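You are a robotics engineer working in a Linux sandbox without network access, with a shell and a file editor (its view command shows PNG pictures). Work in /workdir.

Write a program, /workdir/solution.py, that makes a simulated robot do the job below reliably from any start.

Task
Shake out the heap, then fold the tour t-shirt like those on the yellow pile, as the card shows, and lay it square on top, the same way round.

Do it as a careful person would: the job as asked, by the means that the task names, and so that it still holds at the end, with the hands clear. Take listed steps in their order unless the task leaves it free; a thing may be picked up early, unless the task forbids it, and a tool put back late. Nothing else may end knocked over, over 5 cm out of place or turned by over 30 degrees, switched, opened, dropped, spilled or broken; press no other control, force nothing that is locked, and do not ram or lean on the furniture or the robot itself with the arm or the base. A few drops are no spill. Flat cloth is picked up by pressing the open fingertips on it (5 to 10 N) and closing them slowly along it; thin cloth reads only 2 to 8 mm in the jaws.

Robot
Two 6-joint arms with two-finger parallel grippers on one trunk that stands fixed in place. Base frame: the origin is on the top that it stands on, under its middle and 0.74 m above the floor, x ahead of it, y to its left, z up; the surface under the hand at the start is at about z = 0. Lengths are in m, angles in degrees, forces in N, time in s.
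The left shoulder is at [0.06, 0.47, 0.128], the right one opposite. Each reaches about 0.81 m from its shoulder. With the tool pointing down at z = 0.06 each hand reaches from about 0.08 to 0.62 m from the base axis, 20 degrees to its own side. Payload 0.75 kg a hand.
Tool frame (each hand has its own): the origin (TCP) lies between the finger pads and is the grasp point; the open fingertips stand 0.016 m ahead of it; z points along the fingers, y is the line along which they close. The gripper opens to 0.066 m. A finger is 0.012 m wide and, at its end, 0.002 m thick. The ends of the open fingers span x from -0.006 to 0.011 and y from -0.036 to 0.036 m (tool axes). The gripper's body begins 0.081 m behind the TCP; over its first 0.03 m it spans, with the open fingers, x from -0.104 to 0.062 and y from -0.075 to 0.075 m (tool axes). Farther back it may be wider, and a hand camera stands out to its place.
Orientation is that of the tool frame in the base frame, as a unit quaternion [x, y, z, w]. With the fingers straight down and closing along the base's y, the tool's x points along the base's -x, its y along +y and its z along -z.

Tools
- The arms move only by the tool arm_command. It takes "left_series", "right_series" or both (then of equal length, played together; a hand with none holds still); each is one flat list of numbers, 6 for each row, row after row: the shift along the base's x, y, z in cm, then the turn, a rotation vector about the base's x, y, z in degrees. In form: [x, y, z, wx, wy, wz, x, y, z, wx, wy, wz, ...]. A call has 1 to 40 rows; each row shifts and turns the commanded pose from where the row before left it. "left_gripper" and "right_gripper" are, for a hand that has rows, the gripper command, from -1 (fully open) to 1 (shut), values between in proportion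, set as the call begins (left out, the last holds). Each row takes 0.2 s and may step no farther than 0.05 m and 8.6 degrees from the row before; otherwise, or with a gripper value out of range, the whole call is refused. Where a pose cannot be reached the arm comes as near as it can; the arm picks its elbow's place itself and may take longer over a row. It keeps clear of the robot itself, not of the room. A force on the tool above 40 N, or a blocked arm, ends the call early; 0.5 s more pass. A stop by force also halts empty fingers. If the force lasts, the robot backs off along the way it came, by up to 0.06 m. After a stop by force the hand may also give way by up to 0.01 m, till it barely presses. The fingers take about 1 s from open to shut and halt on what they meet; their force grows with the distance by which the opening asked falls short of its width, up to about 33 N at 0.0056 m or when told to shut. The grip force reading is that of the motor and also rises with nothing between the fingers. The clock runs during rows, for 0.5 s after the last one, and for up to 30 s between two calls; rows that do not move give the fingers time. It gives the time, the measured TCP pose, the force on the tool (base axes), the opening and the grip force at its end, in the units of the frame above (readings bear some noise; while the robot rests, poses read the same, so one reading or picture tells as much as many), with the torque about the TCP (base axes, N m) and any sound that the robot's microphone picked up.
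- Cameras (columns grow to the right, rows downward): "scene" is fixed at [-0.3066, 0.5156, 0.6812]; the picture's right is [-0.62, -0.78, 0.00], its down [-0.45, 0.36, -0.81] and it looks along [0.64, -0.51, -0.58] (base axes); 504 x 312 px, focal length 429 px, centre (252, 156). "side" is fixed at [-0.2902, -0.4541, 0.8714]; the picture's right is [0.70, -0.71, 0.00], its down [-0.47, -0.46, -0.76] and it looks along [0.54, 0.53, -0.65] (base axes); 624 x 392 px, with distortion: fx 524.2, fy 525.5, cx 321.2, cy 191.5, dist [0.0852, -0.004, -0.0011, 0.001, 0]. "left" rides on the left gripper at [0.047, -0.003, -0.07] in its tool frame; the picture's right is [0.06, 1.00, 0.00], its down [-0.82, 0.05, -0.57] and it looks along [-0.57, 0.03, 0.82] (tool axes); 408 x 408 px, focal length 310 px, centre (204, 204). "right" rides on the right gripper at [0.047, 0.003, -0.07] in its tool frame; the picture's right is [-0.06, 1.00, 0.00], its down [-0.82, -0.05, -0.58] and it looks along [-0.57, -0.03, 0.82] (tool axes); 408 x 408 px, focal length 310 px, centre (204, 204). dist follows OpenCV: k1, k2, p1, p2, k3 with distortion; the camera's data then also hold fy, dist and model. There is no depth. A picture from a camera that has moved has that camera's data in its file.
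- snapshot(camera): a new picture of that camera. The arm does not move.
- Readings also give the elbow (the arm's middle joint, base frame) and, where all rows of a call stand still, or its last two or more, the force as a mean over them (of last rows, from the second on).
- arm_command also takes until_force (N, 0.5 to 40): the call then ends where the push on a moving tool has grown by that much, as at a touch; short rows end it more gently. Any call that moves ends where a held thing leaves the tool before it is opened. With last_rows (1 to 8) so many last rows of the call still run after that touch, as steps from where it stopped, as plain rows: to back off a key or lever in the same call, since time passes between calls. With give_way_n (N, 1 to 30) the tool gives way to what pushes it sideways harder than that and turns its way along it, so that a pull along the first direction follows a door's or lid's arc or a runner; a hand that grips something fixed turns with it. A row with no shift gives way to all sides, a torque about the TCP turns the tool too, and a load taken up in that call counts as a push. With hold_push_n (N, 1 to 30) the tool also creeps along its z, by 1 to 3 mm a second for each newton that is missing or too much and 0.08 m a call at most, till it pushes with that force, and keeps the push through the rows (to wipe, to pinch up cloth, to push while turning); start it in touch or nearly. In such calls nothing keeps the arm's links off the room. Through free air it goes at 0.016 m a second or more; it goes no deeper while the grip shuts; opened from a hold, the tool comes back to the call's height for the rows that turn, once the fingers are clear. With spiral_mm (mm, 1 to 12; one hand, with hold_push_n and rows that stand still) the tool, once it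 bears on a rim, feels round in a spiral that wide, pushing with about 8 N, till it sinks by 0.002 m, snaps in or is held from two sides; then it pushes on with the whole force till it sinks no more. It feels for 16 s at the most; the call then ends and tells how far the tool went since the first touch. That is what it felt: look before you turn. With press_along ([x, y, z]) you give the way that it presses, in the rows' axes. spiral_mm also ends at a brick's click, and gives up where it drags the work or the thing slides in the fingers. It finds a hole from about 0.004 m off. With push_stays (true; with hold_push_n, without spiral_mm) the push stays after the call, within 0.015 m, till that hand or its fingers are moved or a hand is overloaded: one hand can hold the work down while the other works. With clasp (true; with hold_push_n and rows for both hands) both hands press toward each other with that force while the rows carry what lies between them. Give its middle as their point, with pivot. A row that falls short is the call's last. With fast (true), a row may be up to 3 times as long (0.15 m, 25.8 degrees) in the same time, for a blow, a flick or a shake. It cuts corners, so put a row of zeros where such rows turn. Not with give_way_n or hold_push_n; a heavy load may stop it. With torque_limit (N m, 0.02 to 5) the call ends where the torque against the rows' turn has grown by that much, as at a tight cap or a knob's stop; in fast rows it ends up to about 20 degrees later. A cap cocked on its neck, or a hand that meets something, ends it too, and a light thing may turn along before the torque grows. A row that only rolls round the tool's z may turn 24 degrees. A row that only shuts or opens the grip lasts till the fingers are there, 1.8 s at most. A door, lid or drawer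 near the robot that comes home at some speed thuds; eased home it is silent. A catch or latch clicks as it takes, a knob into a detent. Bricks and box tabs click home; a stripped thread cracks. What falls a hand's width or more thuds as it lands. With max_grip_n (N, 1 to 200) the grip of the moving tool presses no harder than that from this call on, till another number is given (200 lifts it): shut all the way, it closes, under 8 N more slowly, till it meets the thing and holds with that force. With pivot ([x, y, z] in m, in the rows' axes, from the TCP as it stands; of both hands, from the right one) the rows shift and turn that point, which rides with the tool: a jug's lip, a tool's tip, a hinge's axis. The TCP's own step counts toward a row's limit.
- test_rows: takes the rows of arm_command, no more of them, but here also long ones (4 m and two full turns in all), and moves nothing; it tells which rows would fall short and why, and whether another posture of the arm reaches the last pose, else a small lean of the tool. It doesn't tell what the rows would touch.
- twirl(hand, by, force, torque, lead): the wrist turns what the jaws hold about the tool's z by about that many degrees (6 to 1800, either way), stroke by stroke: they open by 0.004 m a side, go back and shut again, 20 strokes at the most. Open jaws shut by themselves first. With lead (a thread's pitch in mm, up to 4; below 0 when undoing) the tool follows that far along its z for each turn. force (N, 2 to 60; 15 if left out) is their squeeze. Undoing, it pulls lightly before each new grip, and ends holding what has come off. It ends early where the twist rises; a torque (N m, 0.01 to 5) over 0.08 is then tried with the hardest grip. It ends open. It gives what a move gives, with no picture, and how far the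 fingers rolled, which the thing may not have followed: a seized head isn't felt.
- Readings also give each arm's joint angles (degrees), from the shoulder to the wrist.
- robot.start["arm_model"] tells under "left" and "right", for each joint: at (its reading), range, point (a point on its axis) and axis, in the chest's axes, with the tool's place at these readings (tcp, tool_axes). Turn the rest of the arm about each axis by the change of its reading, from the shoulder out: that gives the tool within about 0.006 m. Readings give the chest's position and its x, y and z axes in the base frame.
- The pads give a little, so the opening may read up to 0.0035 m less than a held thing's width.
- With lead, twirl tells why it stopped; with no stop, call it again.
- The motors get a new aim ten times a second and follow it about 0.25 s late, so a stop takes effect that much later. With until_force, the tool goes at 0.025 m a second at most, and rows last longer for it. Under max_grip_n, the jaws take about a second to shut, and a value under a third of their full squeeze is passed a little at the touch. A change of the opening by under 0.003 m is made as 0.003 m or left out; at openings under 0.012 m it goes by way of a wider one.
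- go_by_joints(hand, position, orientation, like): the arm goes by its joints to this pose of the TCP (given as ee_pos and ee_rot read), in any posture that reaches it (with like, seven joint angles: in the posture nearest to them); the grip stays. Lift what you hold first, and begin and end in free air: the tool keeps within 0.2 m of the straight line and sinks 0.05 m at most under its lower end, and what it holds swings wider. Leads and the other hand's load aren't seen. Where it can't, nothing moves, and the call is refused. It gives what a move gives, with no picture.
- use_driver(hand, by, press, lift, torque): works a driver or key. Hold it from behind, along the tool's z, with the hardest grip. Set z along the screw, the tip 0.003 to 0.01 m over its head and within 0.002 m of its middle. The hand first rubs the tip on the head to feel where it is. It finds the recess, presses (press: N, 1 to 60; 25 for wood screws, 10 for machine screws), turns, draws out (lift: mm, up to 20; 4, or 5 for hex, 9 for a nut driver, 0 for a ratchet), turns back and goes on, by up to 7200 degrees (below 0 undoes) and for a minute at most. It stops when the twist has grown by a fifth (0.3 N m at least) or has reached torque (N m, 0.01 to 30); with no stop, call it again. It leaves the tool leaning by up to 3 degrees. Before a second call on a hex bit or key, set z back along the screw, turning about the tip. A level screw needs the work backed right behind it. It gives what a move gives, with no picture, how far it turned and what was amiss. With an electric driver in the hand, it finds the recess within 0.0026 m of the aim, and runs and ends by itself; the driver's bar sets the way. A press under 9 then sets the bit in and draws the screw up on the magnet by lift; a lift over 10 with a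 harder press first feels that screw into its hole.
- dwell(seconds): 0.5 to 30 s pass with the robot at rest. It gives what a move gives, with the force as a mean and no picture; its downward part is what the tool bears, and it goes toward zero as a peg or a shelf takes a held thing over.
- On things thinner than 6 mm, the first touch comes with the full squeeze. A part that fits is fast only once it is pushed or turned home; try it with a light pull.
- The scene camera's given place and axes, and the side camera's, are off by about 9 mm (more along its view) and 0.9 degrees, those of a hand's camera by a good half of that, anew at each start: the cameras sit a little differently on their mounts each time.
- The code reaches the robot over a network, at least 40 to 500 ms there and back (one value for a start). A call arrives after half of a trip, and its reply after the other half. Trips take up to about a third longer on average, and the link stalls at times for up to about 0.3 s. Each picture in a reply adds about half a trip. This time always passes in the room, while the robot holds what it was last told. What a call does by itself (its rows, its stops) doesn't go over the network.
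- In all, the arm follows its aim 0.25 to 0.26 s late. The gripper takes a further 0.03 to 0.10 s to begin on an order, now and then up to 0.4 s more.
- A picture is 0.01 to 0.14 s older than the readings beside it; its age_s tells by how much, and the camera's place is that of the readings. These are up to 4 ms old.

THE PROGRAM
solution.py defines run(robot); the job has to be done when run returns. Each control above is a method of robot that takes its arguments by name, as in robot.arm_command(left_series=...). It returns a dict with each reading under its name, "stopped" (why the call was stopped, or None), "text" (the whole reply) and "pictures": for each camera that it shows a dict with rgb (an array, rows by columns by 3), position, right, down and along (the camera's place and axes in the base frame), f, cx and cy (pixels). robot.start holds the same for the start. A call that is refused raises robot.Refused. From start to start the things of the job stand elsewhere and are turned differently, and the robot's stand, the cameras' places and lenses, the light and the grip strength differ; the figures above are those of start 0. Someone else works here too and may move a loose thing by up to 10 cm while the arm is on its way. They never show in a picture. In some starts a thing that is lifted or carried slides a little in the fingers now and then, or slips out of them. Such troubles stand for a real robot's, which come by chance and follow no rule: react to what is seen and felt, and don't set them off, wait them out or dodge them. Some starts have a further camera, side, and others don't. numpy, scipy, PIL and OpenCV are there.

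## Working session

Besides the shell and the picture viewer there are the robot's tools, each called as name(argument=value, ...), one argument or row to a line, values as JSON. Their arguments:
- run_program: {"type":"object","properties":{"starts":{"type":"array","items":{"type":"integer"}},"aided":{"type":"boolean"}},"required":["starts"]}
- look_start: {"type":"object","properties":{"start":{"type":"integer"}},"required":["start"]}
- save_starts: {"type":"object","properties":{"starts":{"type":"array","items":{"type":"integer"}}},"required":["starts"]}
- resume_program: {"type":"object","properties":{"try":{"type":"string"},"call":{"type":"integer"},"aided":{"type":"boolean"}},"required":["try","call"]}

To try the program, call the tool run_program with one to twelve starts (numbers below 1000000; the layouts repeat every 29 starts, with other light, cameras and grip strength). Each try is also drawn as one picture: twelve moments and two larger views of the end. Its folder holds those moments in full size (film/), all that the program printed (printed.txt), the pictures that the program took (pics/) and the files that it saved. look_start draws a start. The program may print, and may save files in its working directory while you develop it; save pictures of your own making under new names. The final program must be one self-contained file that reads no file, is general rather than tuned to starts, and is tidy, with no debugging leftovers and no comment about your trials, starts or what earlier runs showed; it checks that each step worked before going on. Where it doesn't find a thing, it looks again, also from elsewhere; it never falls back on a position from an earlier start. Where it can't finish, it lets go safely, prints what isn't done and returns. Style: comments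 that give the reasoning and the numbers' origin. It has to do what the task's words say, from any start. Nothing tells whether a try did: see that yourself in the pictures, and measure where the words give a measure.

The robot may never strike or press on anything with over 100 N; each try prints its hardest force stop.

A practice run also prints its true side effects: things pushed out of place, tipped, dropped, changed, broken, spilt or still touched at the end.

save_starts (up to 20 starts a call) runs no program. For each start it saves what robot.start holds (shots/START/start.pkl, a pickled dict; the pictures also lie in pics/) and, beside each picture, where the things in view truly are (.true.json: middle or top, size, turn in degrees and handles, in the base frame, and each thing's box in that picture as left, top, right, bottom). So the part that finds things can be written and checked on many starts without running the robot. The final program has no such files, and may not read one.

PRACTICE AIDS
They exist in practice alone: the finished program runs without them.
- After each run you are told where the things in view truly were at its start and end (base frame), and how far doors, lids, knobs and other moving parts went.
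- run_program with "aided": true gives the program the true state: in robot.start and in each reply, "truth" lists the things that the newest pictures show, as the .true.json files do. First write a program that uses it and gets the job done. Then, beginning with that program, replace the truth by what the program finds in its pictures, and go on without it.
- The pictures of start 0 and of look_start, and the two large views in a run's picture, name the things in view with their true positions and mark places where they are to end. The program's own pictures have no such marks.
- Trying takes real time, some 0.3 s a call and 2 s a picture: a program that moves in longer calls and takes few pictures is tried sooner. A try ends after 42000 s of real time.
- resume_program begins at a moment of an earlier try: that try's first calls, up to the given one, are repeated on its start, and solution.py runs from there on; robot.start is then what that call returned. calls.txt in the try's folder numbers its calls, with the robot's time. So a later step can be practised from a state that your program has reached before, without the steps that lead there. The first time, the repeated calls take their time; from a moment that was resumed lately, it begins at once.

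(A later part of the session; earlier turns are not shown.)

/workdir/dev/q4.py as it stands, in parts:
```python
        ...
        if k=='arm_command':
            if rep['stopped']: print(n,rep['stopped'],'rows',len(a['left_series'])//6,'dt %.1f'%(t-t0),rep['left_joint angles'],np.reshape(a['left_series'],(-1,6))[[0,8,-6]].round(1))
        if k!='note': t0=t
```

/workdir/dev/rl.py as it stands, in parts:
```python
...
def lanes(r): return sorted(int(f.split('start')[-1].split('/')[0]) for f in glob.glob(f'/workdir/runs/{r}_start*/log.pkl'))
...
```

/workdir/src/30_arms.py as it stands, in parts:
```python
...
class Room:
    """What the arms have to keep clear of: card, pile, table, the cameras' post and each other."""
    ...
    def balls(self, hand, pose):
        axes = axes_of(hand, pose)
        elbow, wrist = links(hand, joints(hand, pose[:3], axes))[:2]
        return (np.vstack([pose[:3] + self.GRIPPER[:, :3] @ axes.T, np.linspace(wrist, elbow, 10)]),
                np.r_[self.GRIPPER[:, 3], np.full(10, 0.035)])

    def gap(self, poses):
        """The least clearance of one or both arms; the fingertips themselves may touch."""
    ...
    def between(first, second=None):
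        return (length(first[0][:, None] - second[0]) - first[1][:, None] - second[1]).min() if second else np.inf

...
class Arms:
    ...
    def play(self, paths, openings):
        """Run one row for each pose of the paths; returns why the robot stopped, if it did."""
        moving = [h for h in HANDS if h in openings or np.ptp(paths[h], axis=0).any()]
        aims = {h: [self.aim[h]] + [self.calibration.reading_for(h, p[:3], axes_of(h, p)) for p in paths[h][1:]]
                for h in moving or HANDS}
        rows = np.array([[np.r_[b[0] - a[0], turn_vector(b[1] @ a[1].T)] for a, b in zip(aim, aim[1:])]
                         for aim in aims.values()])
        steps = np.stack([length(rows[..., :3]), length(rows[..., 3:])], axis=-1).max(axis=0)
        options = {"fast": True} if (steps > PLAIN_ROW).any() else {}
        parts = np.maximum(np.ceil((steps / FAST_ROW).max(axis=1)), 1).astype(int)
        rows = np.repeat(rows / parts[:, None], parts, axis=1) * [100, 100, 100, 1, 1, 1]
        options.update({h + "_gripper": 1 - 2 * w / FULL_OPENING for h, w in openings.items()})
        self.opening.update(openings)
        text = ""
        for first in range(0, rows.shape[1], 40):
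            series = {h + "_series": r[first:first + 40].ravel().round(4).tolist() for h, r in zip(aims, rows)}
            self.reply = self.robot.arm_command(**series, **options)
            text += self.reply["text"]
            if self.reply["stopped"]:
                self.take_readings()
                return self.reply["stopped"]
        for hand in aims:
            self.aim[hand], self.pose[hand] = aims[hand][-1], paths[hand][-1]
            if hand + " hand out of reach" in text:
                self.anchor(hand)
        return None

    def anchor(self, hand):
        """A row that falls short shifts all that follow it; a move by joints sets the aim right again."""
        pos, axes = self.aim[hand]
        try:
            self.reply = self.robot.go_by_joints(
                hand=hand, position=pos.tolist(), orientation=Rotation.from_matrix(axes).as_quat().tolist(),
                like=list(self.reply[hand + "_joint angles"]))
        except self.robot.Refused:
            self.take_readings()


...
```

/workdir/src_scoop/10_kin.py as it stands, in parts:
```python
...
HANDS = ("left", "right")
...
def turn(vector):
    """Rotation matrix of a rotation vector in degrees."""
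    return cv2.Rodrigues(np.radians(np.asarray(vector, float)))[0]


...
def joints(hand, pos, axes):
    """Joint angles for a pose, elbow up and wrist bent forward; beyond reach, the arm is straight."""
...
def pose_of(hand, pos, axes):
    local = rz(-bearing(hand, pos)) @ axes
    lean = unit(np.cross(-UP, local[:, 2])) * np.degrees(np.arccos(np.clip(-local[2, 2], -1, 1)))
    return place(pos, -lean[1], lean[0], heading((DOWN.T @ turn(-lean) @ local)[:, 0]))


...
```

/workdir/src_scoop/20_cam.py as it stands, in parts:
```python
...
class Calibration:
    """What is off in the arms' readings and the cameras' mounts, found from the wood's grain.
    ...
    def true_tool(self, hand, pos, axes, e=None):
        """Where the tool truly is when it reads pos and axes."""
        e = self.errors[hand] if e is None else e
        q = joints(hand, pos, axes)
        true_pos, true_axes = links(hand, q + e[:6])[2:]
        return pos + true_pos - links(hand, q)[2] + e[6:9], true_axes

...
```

View /workdir/view/b.jpg

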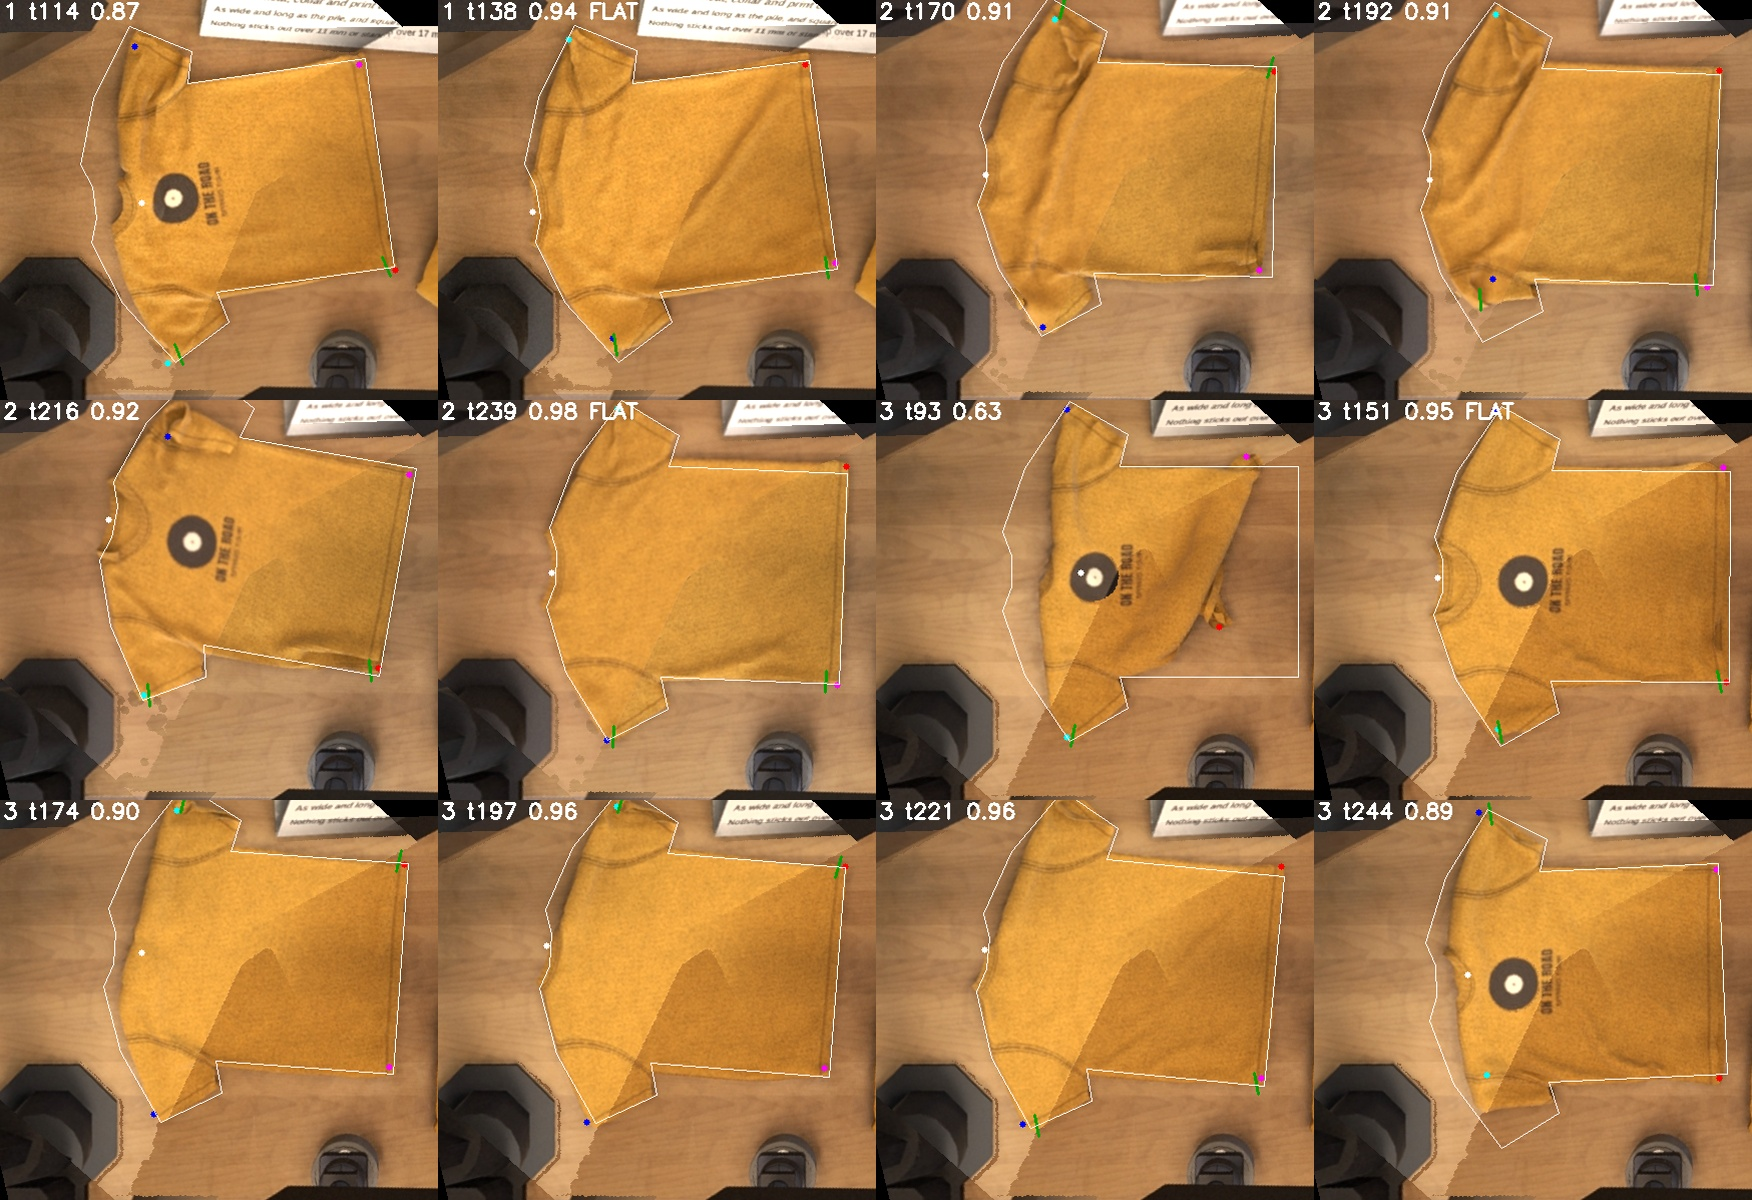

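View /workdir/view/a.jpg

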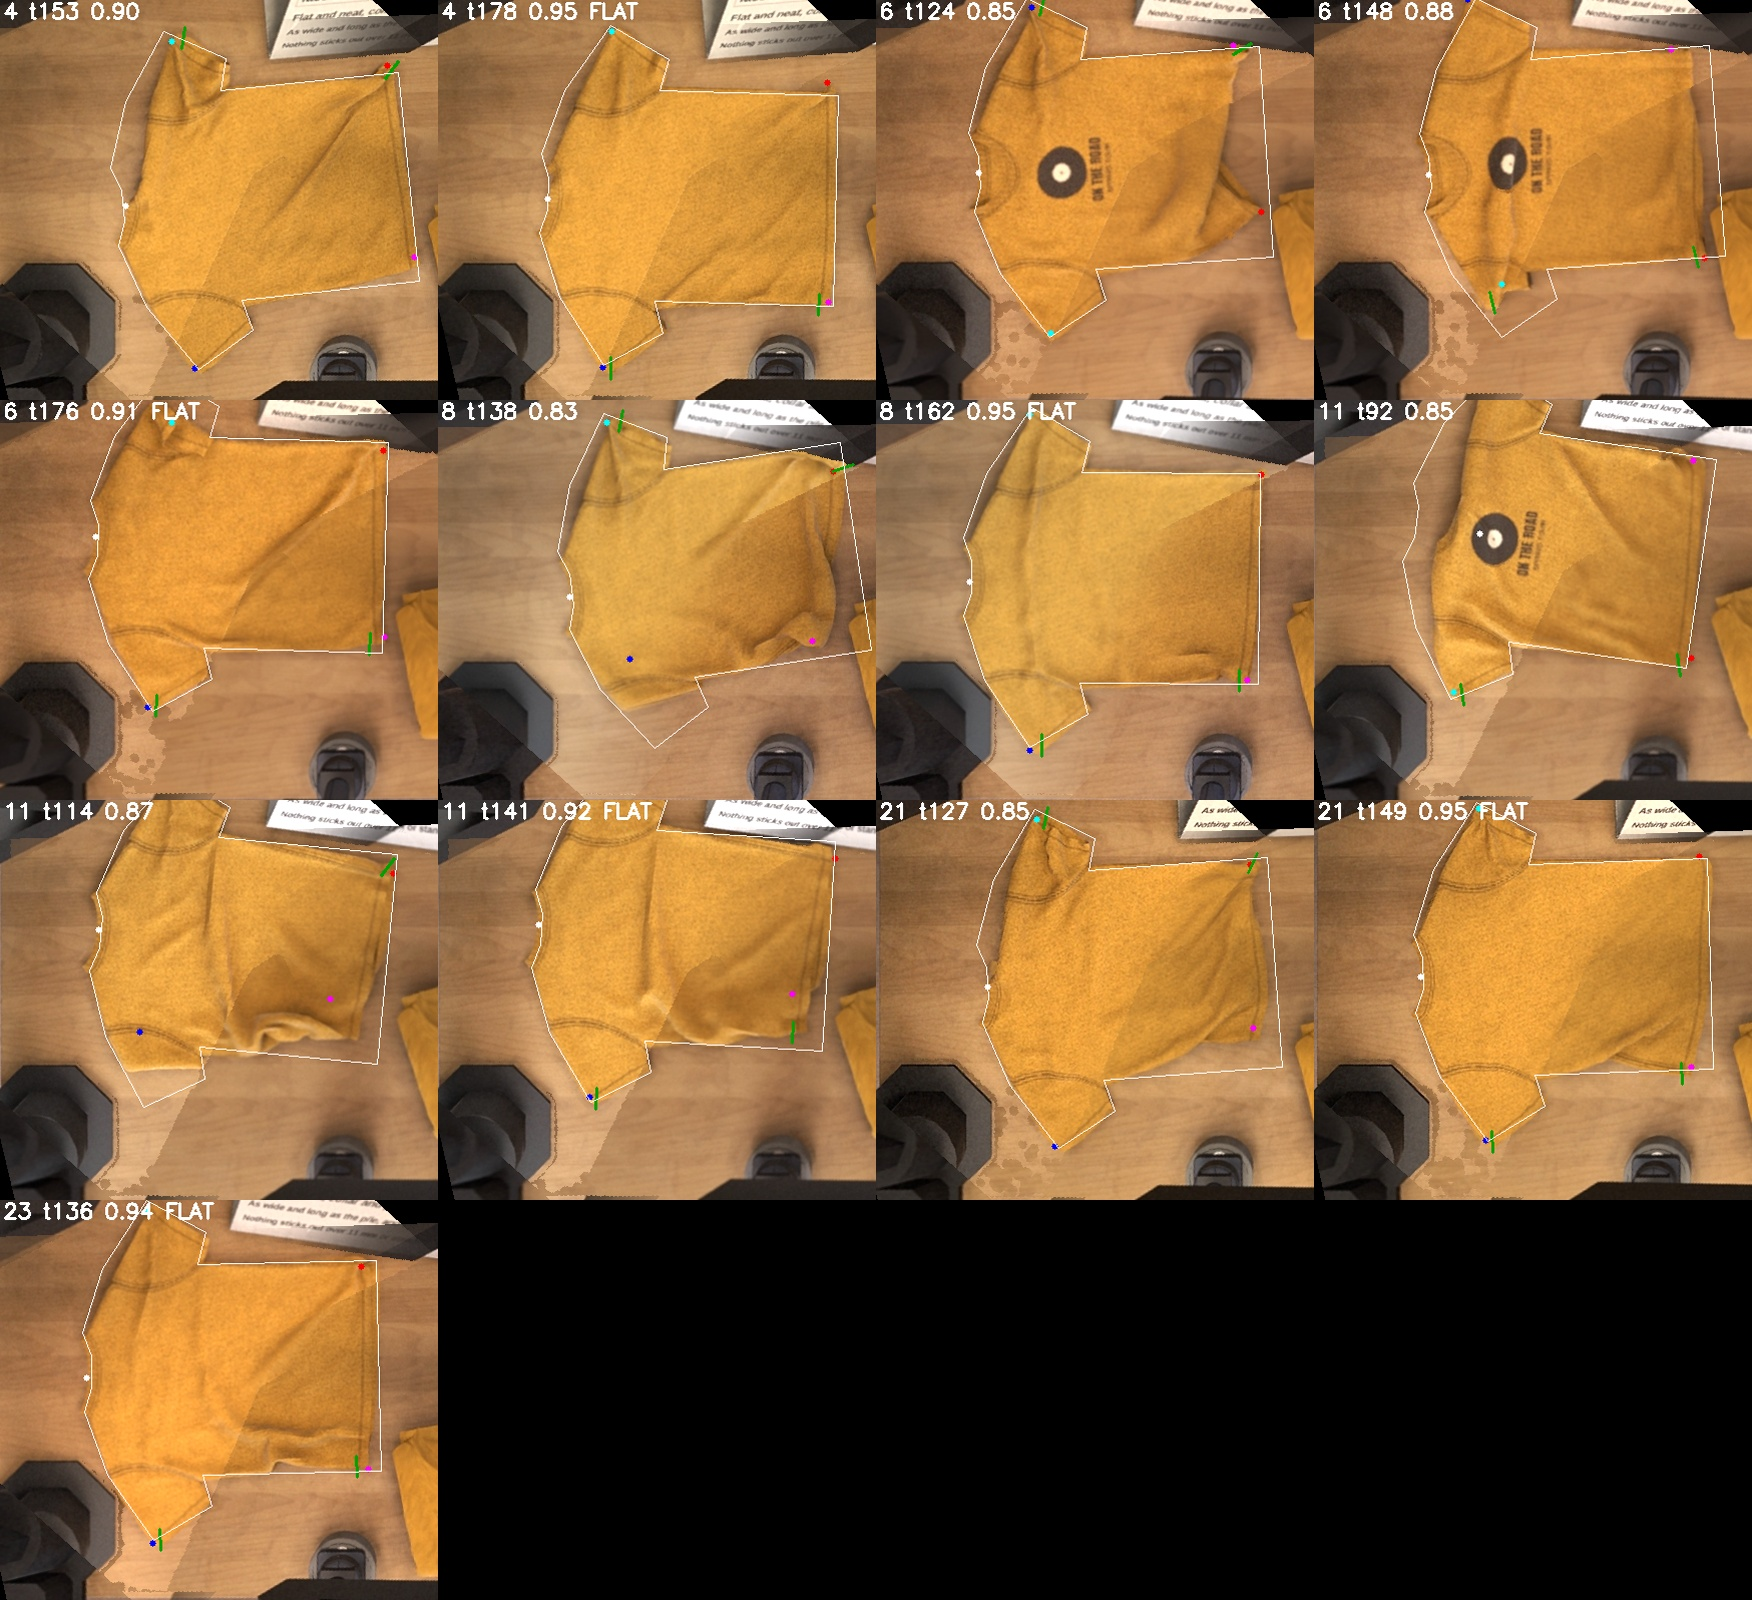

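```bash
cd /workdir/dev; cat > r22.py <<'EOF'
# r22.py round : stops and reach warnings with the planned path
from r5 import *
np.set_printoptions(precision=3,suppress=True,linewidth=220); r0=sys.argv[1]
for n in lanes(r0):
    aim=None; C=Calibration(['left','right','scene','side']); R=Room()
    for e in L(n,r0):
        if e[0]=='note' and e[3][0]=='cal': C.errors=e[4]['errors']
        if e[0] not in('start','arm_command','go_by_joints'): continue
        r=e[4]; M={h:(np.array(r[h+'_ee_pos']),Rotation.from_quat(r[h+'_ee_rot']).as_matrix()) for h in HANDS}
        if e[0]=='start': aim=dict(M); continue
        if e[0]=='go_by_joints': aim[e[3]['hand']]=(np.array(e[3]['position']),Rotation.from_quat(e[3]['orientation']).as_matrix()); continue
        k=max(len(e[3].get(h+'_series',[])) for h in HANDS)//6; rows=[]
        for i in range(k):
            for h in HANDS:
                if h+'_series' in e[3]: w=np.array(e[3][h+'_series'][6*i:6*i+6]); aim[h]=(aim[h][0]+w[:3]/100,turn(w[3:])@aim[h][1])
            rows.append(dict(aim))
        if r.get('stopped') or 'out of reach' in r['text']:
            print('==',n,'t%.0f'%e[1],k,r['text'].split('time_s')[0][:330].replace('\n',' '))
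            if len(sys.argv)>2 and n in eval(sys.argv[2]):
                for i,a in enumerate(rows):
                    P={h:pose_of(h,*C.true_tool(h,*a[h])) for h in HANDS}; print('  ',i+1,*[np.r_[P[h][:3]*1e3,P[h][3:]].round().astype(int) for h in HANDS],'q',joints('left',*a['left']).round().astype(int),'gap %.0f %.0f'%(1e3*R.gap(P),1e3*R.between(*(R.balls(h,P[h]) for h in HANDS))))
                print('   end',*[pose_of(h,*C.true_tool(h,*M[h])) for h in HANDS],r['left_joint angles'])
        if r.get('stopped'): aim=dict(M)
EOF
python3 r22.py 011 "[2,6,8]"
```

```text
== 2 t99 16 
   1 [ 353  312  458   34   -6 -142] [188 -64 465  44  22 143] q [ -22  -13   65  -11   97 -139] gap 152 376
   2 [ 337  314  426   31   -4 -122] [197 -88 450  40  20 138] q [ -25  -18   74   -7   95 -119] gap 171 384
   3 [ 320  316  394   27   -1 -102] [ 205 -112  435   36   18  134] q [ -29  -21   83   -3   93 -100] gap 192 396
   4 [303 318 362  24   2 -82] [ 213 -137  420   32   16  129] q [-33 -24  91   1  92 -81] gap 211 418
   5 [287 320 330  20   5 -62] [ 222 -161  405   28   14  124] q [-37 -27  98   4  90 -64] gap 225 420
   6 [270 323 298  17   7 -42] [ 230 -185  390   24   12  119] q [-41 -29 105   8  89 -46] gap 239 430
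   7 [253 325 266  13  10 -22] [ 238 -209  375   20   10  114] q [-46 -30 112  11  88 -29] gap 255 453
   8 [237 327 234  10  13  -2] [ 247 -233  360   16    8  109] q [-51 -30 119  13  87 -13] gap 254 462
   9 [220 329 202   6  15  19] [ 255 -257  345   12    6  105] q [-56 -30 125  15  86   3] gap 219 465
   10 [203 331 170   2  18  39] [ 263 -282  330    8    4  100] q [-61 -29 130  17  84  19] gap 188 481
   11 [187 333 138  -1  21  59] [ 272 -306  315    4    2   95] q [-67 -27 136  18  82  35] gap 50 514
   12 [170 335 106  -5  24  79] [ 280 -330  300    0    0   90] q [-72 -23 140  19  79  50] gap 34 539
   13 [170 335  67  -5  24  79] [ 280 -330  300    0    0   90] q [-72 -17 145  20  70  47] gap 22 547
   14 [170 335  28  -5  24  79] [ 280 -330  300    0    0   90] q [-72 -10 148  22  60  42] gap 22 558
   15 [170 335  14  -5  24  79] [ 280 -330  300    0    0   90] q [-72  -7 149  23  56  40] gap 22 563
   16 [170 335  14  -5  24  79] [ 280 -330  300    0    0   90] q [-72  -7 149  23  56  40] gap 22 563
   end [ 0.17   0.337  0.053 -5.159 22.573 78.819] [ 0.281 -0.326  0.302 -0.388 -0.976 90.475] [71.3, -15.3, 0.0, 146.3, -19.8, 66.2, -46.7]
== 6 t214 20 
   1 [ 377  279  461   38   -7 -152] [184 -40 451  44  20 128] q [ -27   -9   61   -9   90 -150] gap 142 318
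   2 [ 384  248  431   37   -4 -142] [188 -39 423  41  16 108] q [ -32   -8   67   -5   84 -140] gap 139 289
   3 [ 391  217  402   37   -2 -132] [192 -39 394  37  12  88] q [ -37   -6   71   -2   79 -131] gap 134 263
   4 [ 398  185  373   36    0 -123] [196 -39 366  33   8  67] q [ -41   -3   73    1   74 -122] gap 133 235
   5 [ 405  154  344   36    2 -113] [200 -38 337  30   4  47] q [ -44    0   75    4   69 -114] gap 127 184
   6 [ 412  123  314   35    5 -103] [204 -38 309  26   0  27] q [ -47    5   75    7   65 -105] gap 112 141
   7 [419  92 285  35   7 -93] [208 -38 280  22  -4   7] q [-50  10  74  10  62 -97] gap 103 118
   8 [427  61 256  34   9 -83] [212 -37 251  19  -8 -13] q [-53  16  71  13  60 -90] gap 102 119
   9 [434  29 227  34  12 -73] [216 -37 223  15 -12 -33] q [-55  22  67  17  58 -82] gap 101 101
   10 [441  -2 197  34  14 -63] [220 -37 194  11 -16 -54] q [-57  29  61  20  58 -74] gap 83 83
   11 [448 -33 168  33  16 -54] [224 -37 166   8 -20 -74] q [-59  37  53  22  59 -65] gap 70 70
   12 [455 -64 139  33  18 -44] [228 -36 137   4 -24 -94] q [-60  47  41  24  62 -55] gap 64 64
   13 [455 -64 139  33  18 -44] [228 -36 137   4 -24 -94] q [-60  47  41  24  62 -55] gap 64 64
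   14 [455 -64 139  33  18 -44] [228 -36 137   4 -24 -94] q [-60  47  41  24  62 -55] gap 64 64
   15 [430 -61 124  27  18 -44] [253 -39 122   4 -24 -94] q [-62  48  41  23  67 -54] gap 44 44
   16 [405 -58 109  21  18 -44] [278 -42 107   4 -24 -94] q [-64  49  41  22  73 -53] gap 12 12
   17 [405 -58  70  18  18 -44] [278 -42  68   4 -24 -94] q [-63  52  41  22  71 -53] gap 16 16
   18 [405 -58  31  16  18 -44] [278 -42  29   4 -24 -94] q [-63  56  40  22  71 -54] gap 18 18
   19 [405 -58  17  16  18 -44] [278 -42  15   4 -24 -94] q [-63  57  41  22  69 -55] gap 18 18
   20 [405 -58  17  16  18 -44] [278 -42  15   4 -24 -94] q [-63  57  41  22  69 -55] gap 18 18
   end [  0.44   -0.051   0.112  26.133  18.528 -43.279] [  0.245  -0.039   0.12    2.416 -22.605 -94.428] [60.6, 47.4, 0.0, 43.9, -23.5, 65.3, 54.1]
== 8 t74 9 
   1 [ 332  320  413   29  -12 -143] [200 -98 444  38  19 136] q [ -18  -19   78  -16   94 -138] gap 179 413
   2 [ 295  330  336   19  -14 -125] [ 220 -156  408   29   14  125] q [ -17  -25   97  -18   92 -115] gap 222 460
   3 [ 257  341  260   10  -17 -106] [ 240 -214  372   19   10  113] q [-16 -28 113 -19  90 -91] gap 258 517
   4 [219 351 183   1 -20 -88] [ 260 -272  336   10    5  102] q [-17 -28 128 -19  87 -67] gap 208 578
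   5 [182 361 106  -9 -22 -69] [ 280 -330  300    0    0   90] q [-20 -22 140 -18  80 -42] gap 29 617
   6 [182 361  67  -9 -22 -69] [ 280 -330  300    0    0   90] q [-20 -17 145 -18  71 -38] gap 23 630
   7 [182 361  28  -9 -22 -69] [ 280 -330  300    0    0   90] q [-20 -10 148 -20  61 -35] gap 23 645
   8 [182 361  14  -9 -22 -69] [ 280 -330  300    0    0   90] q [-20  -7 149 -21  57 -33] gap 23 650
   9 [182 361  14  -9 -22 -69] [ 280 -330  300    0    0   90] q [-20  -7 149 -21  57 -33] gap 23 650
   end [  0.182   0.364   0.081  -8.489 -21.65  -68.75 ] [ 0.282 -0.327  0.3   -0.544 -1.151 90.403] [19.3, -19.9, 0.0, 143.7, 17.5, 73.6, 40.1]
== 8 t76 4 
   1 [182 360  -3  -9 -23 -69] [ 280 -330  300    0    0   90] q [-20  -3 150 -22  52 -31] gap 22 657
   2 [182 360 -20  -9 -23 -69] [ 280 -330  300    0    0   90] q [-20   1 151 -24  48 -28] gap 5 664
   3 [182 359 -37  -9 -23 -69] [ 280 -330  300    0    0   90] q [-20   6 151 -26  44 -25] gap -12 668
   4 [181 359 -54  -9 -23 -69] [ 280 -330  300    0    0   90] q [-20  11 151 -29  40 -22] gap -29 665
   end [  0.181   0.36    0.018  -8.221 -22.564 -69.18 ] [ 0.282 -0.327  0.3   -0.643 -1.208 90.38 ] [19.8, -8.0, 0.0, 149.1, 20.9, 57.8, 33.2]
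== 8 t169 4 
   1 [ 25 287 -58  -7  -1 -10] [130 -27  14  -1   1  -9] q [-100    7  151   -2   29   -8] gap -29 144
   2 [ 25 287 -58  -7  -1 -10] [130 -27  13  -1   1  -9] q [-100    7  151   -2   29   -8] gap -30 144
   3 [ 25 287 -59  -7  -1 -10] [130 -27  13  -1   1  -9] q [-100    7  151   -2   29   -8] gap -30 144
   4 [ 25 287 -59  -7  -1 -10] [130 -27  13  -1   1  -9] q [-100    7  151   -2   29   -8] gap -30 144
   end [ 0.03   0.282  0.019 -5.073 -0.312 -9.018] [ 0.133 -0.027  0.018 -0.48   0.548 -8.841] [98.6, -11.3, 0.0, 147.7, 0.3, 49.2, 8.9]
```

```bash
cd /workdir; ls; ls src dev runs; wc -l src/*
```

```text
dev
old
pics
runs
shots
solution.py
src
src_B
src_C
src_D
src_scoop
st
start0
view
dev:
ba0.py
ba1.py
build.py
cal_run.py
card.py
cloth.py
cmp.py
col.py
cov.py
cov2.py
crop.py
d1.py
d2.py
dims.py
ds.py
dur.py
e1.py
ex.py
f1.py
f2.py
f3.py
fake.py
goA.py
goB.py
goC.py
goD.py
goS.py
hang.py
jit.py
k1.py
kin.py
lay.py
lib.py
logged.py
m.py
many.py
mkstate.py
mont.py
o1.py
o2.py
o3.py
pick.py
pile0.py
pile1.py
prof.py
q.py
q2.py
q3.py
q4.py
r1.py
r10.py
r11.py
r12.py
r13.py
r14.py
r15.py
r16.py
r17.py
r2.py
r20.py
r21.py
r22.py
r3.py
r4.py
r5.py
r6.py
r7.py
r8.py
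r9.py
rl.py
runA.py
s1.py
sag.py
sheet.py
st.py
surv.py
sv.py
t1.py
t2.py
t3.py
t4.py
t5.py
tips.py
top.py
tops.py
tryA.py
tryB.py
x0.py
x1.py
x2.py
x3.py
xe.py
xh.py
xh2.py
xt.py
xt2.py
xv.py
xw.py
zoom.py

runs:
003_start22
004_start3
005_start3
006_start0
006_start1
006_start11
006_start12
006_start14
006_start18
006_start21
006_start23
006_start28
006_start5
006_start8
006_start9
007_start0
007_start1
007_start11
007_start18
007_start2
007_start21
007_start28
007_start3
007_start4
007_start5
007_start6
007_start8
008_start0
008_start11
008_start18
008_start21
008_start28
008_start8
009_start0
009_start1
009_start11
009_start18
009_start2
009_start21
009_start23
009_start28
009_start3
009_start5
009_start6
009_start8
010_start0
010_start1
010_start11
010_start18
010_start2
010_start21
010_start23
010_start28
010_start3
010_start5
010_start6
010_start8
011_start0
011_start1
011_start11
011_start18
011_start2
011_start21
011_start23
011_start28
011_start3
011_start4
011_start6
011_start8
012_start1
013_start1
014_start21
015_start21
016_start21
017_start21
018_start21
019_start21

src:
10_kin.py
20_cam.py
30_arms.py
40_see.py
50_table.py
60_hands.py
70_job.py
72_spread.py
74_fold.py
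76_stack.py
78_run.py
  172 src/10_kin.py
  242 src/20_cam.py
  199 src/30_arms.py
  253 src/40_see.py
   73 src/50_table.py
  201 src/60_hands.py
  116 src/70_job.py
  233 src/72_spread.py
  117 src/74_fold.py
   84 src/76_stack.py
   29 src/78_run.py
 1719 total
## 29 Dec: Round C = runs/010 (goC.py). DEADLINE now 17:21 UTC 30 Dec
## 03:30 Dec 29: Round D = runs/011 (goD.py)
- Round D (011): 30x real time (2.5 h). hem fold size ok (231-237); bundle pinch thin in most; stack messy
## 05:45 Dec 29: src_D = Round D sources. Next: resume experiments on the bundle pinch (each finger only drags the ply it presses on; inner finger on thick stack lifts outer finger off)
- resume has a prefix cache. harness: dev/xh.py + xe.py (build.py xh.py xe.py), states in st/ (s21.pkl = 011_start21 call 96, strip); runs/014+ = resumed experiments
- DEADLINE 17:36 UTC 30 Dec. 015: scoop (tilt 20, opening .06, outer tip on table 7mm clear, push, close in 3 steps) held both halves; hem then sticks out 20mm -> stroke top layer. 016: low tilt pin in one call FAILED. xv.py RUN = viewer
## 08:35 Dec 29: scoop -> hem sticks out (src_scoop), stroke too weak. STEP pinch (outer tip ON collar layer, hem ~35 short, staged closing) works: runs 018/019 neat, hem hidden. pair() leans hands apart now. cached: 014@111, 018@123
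```

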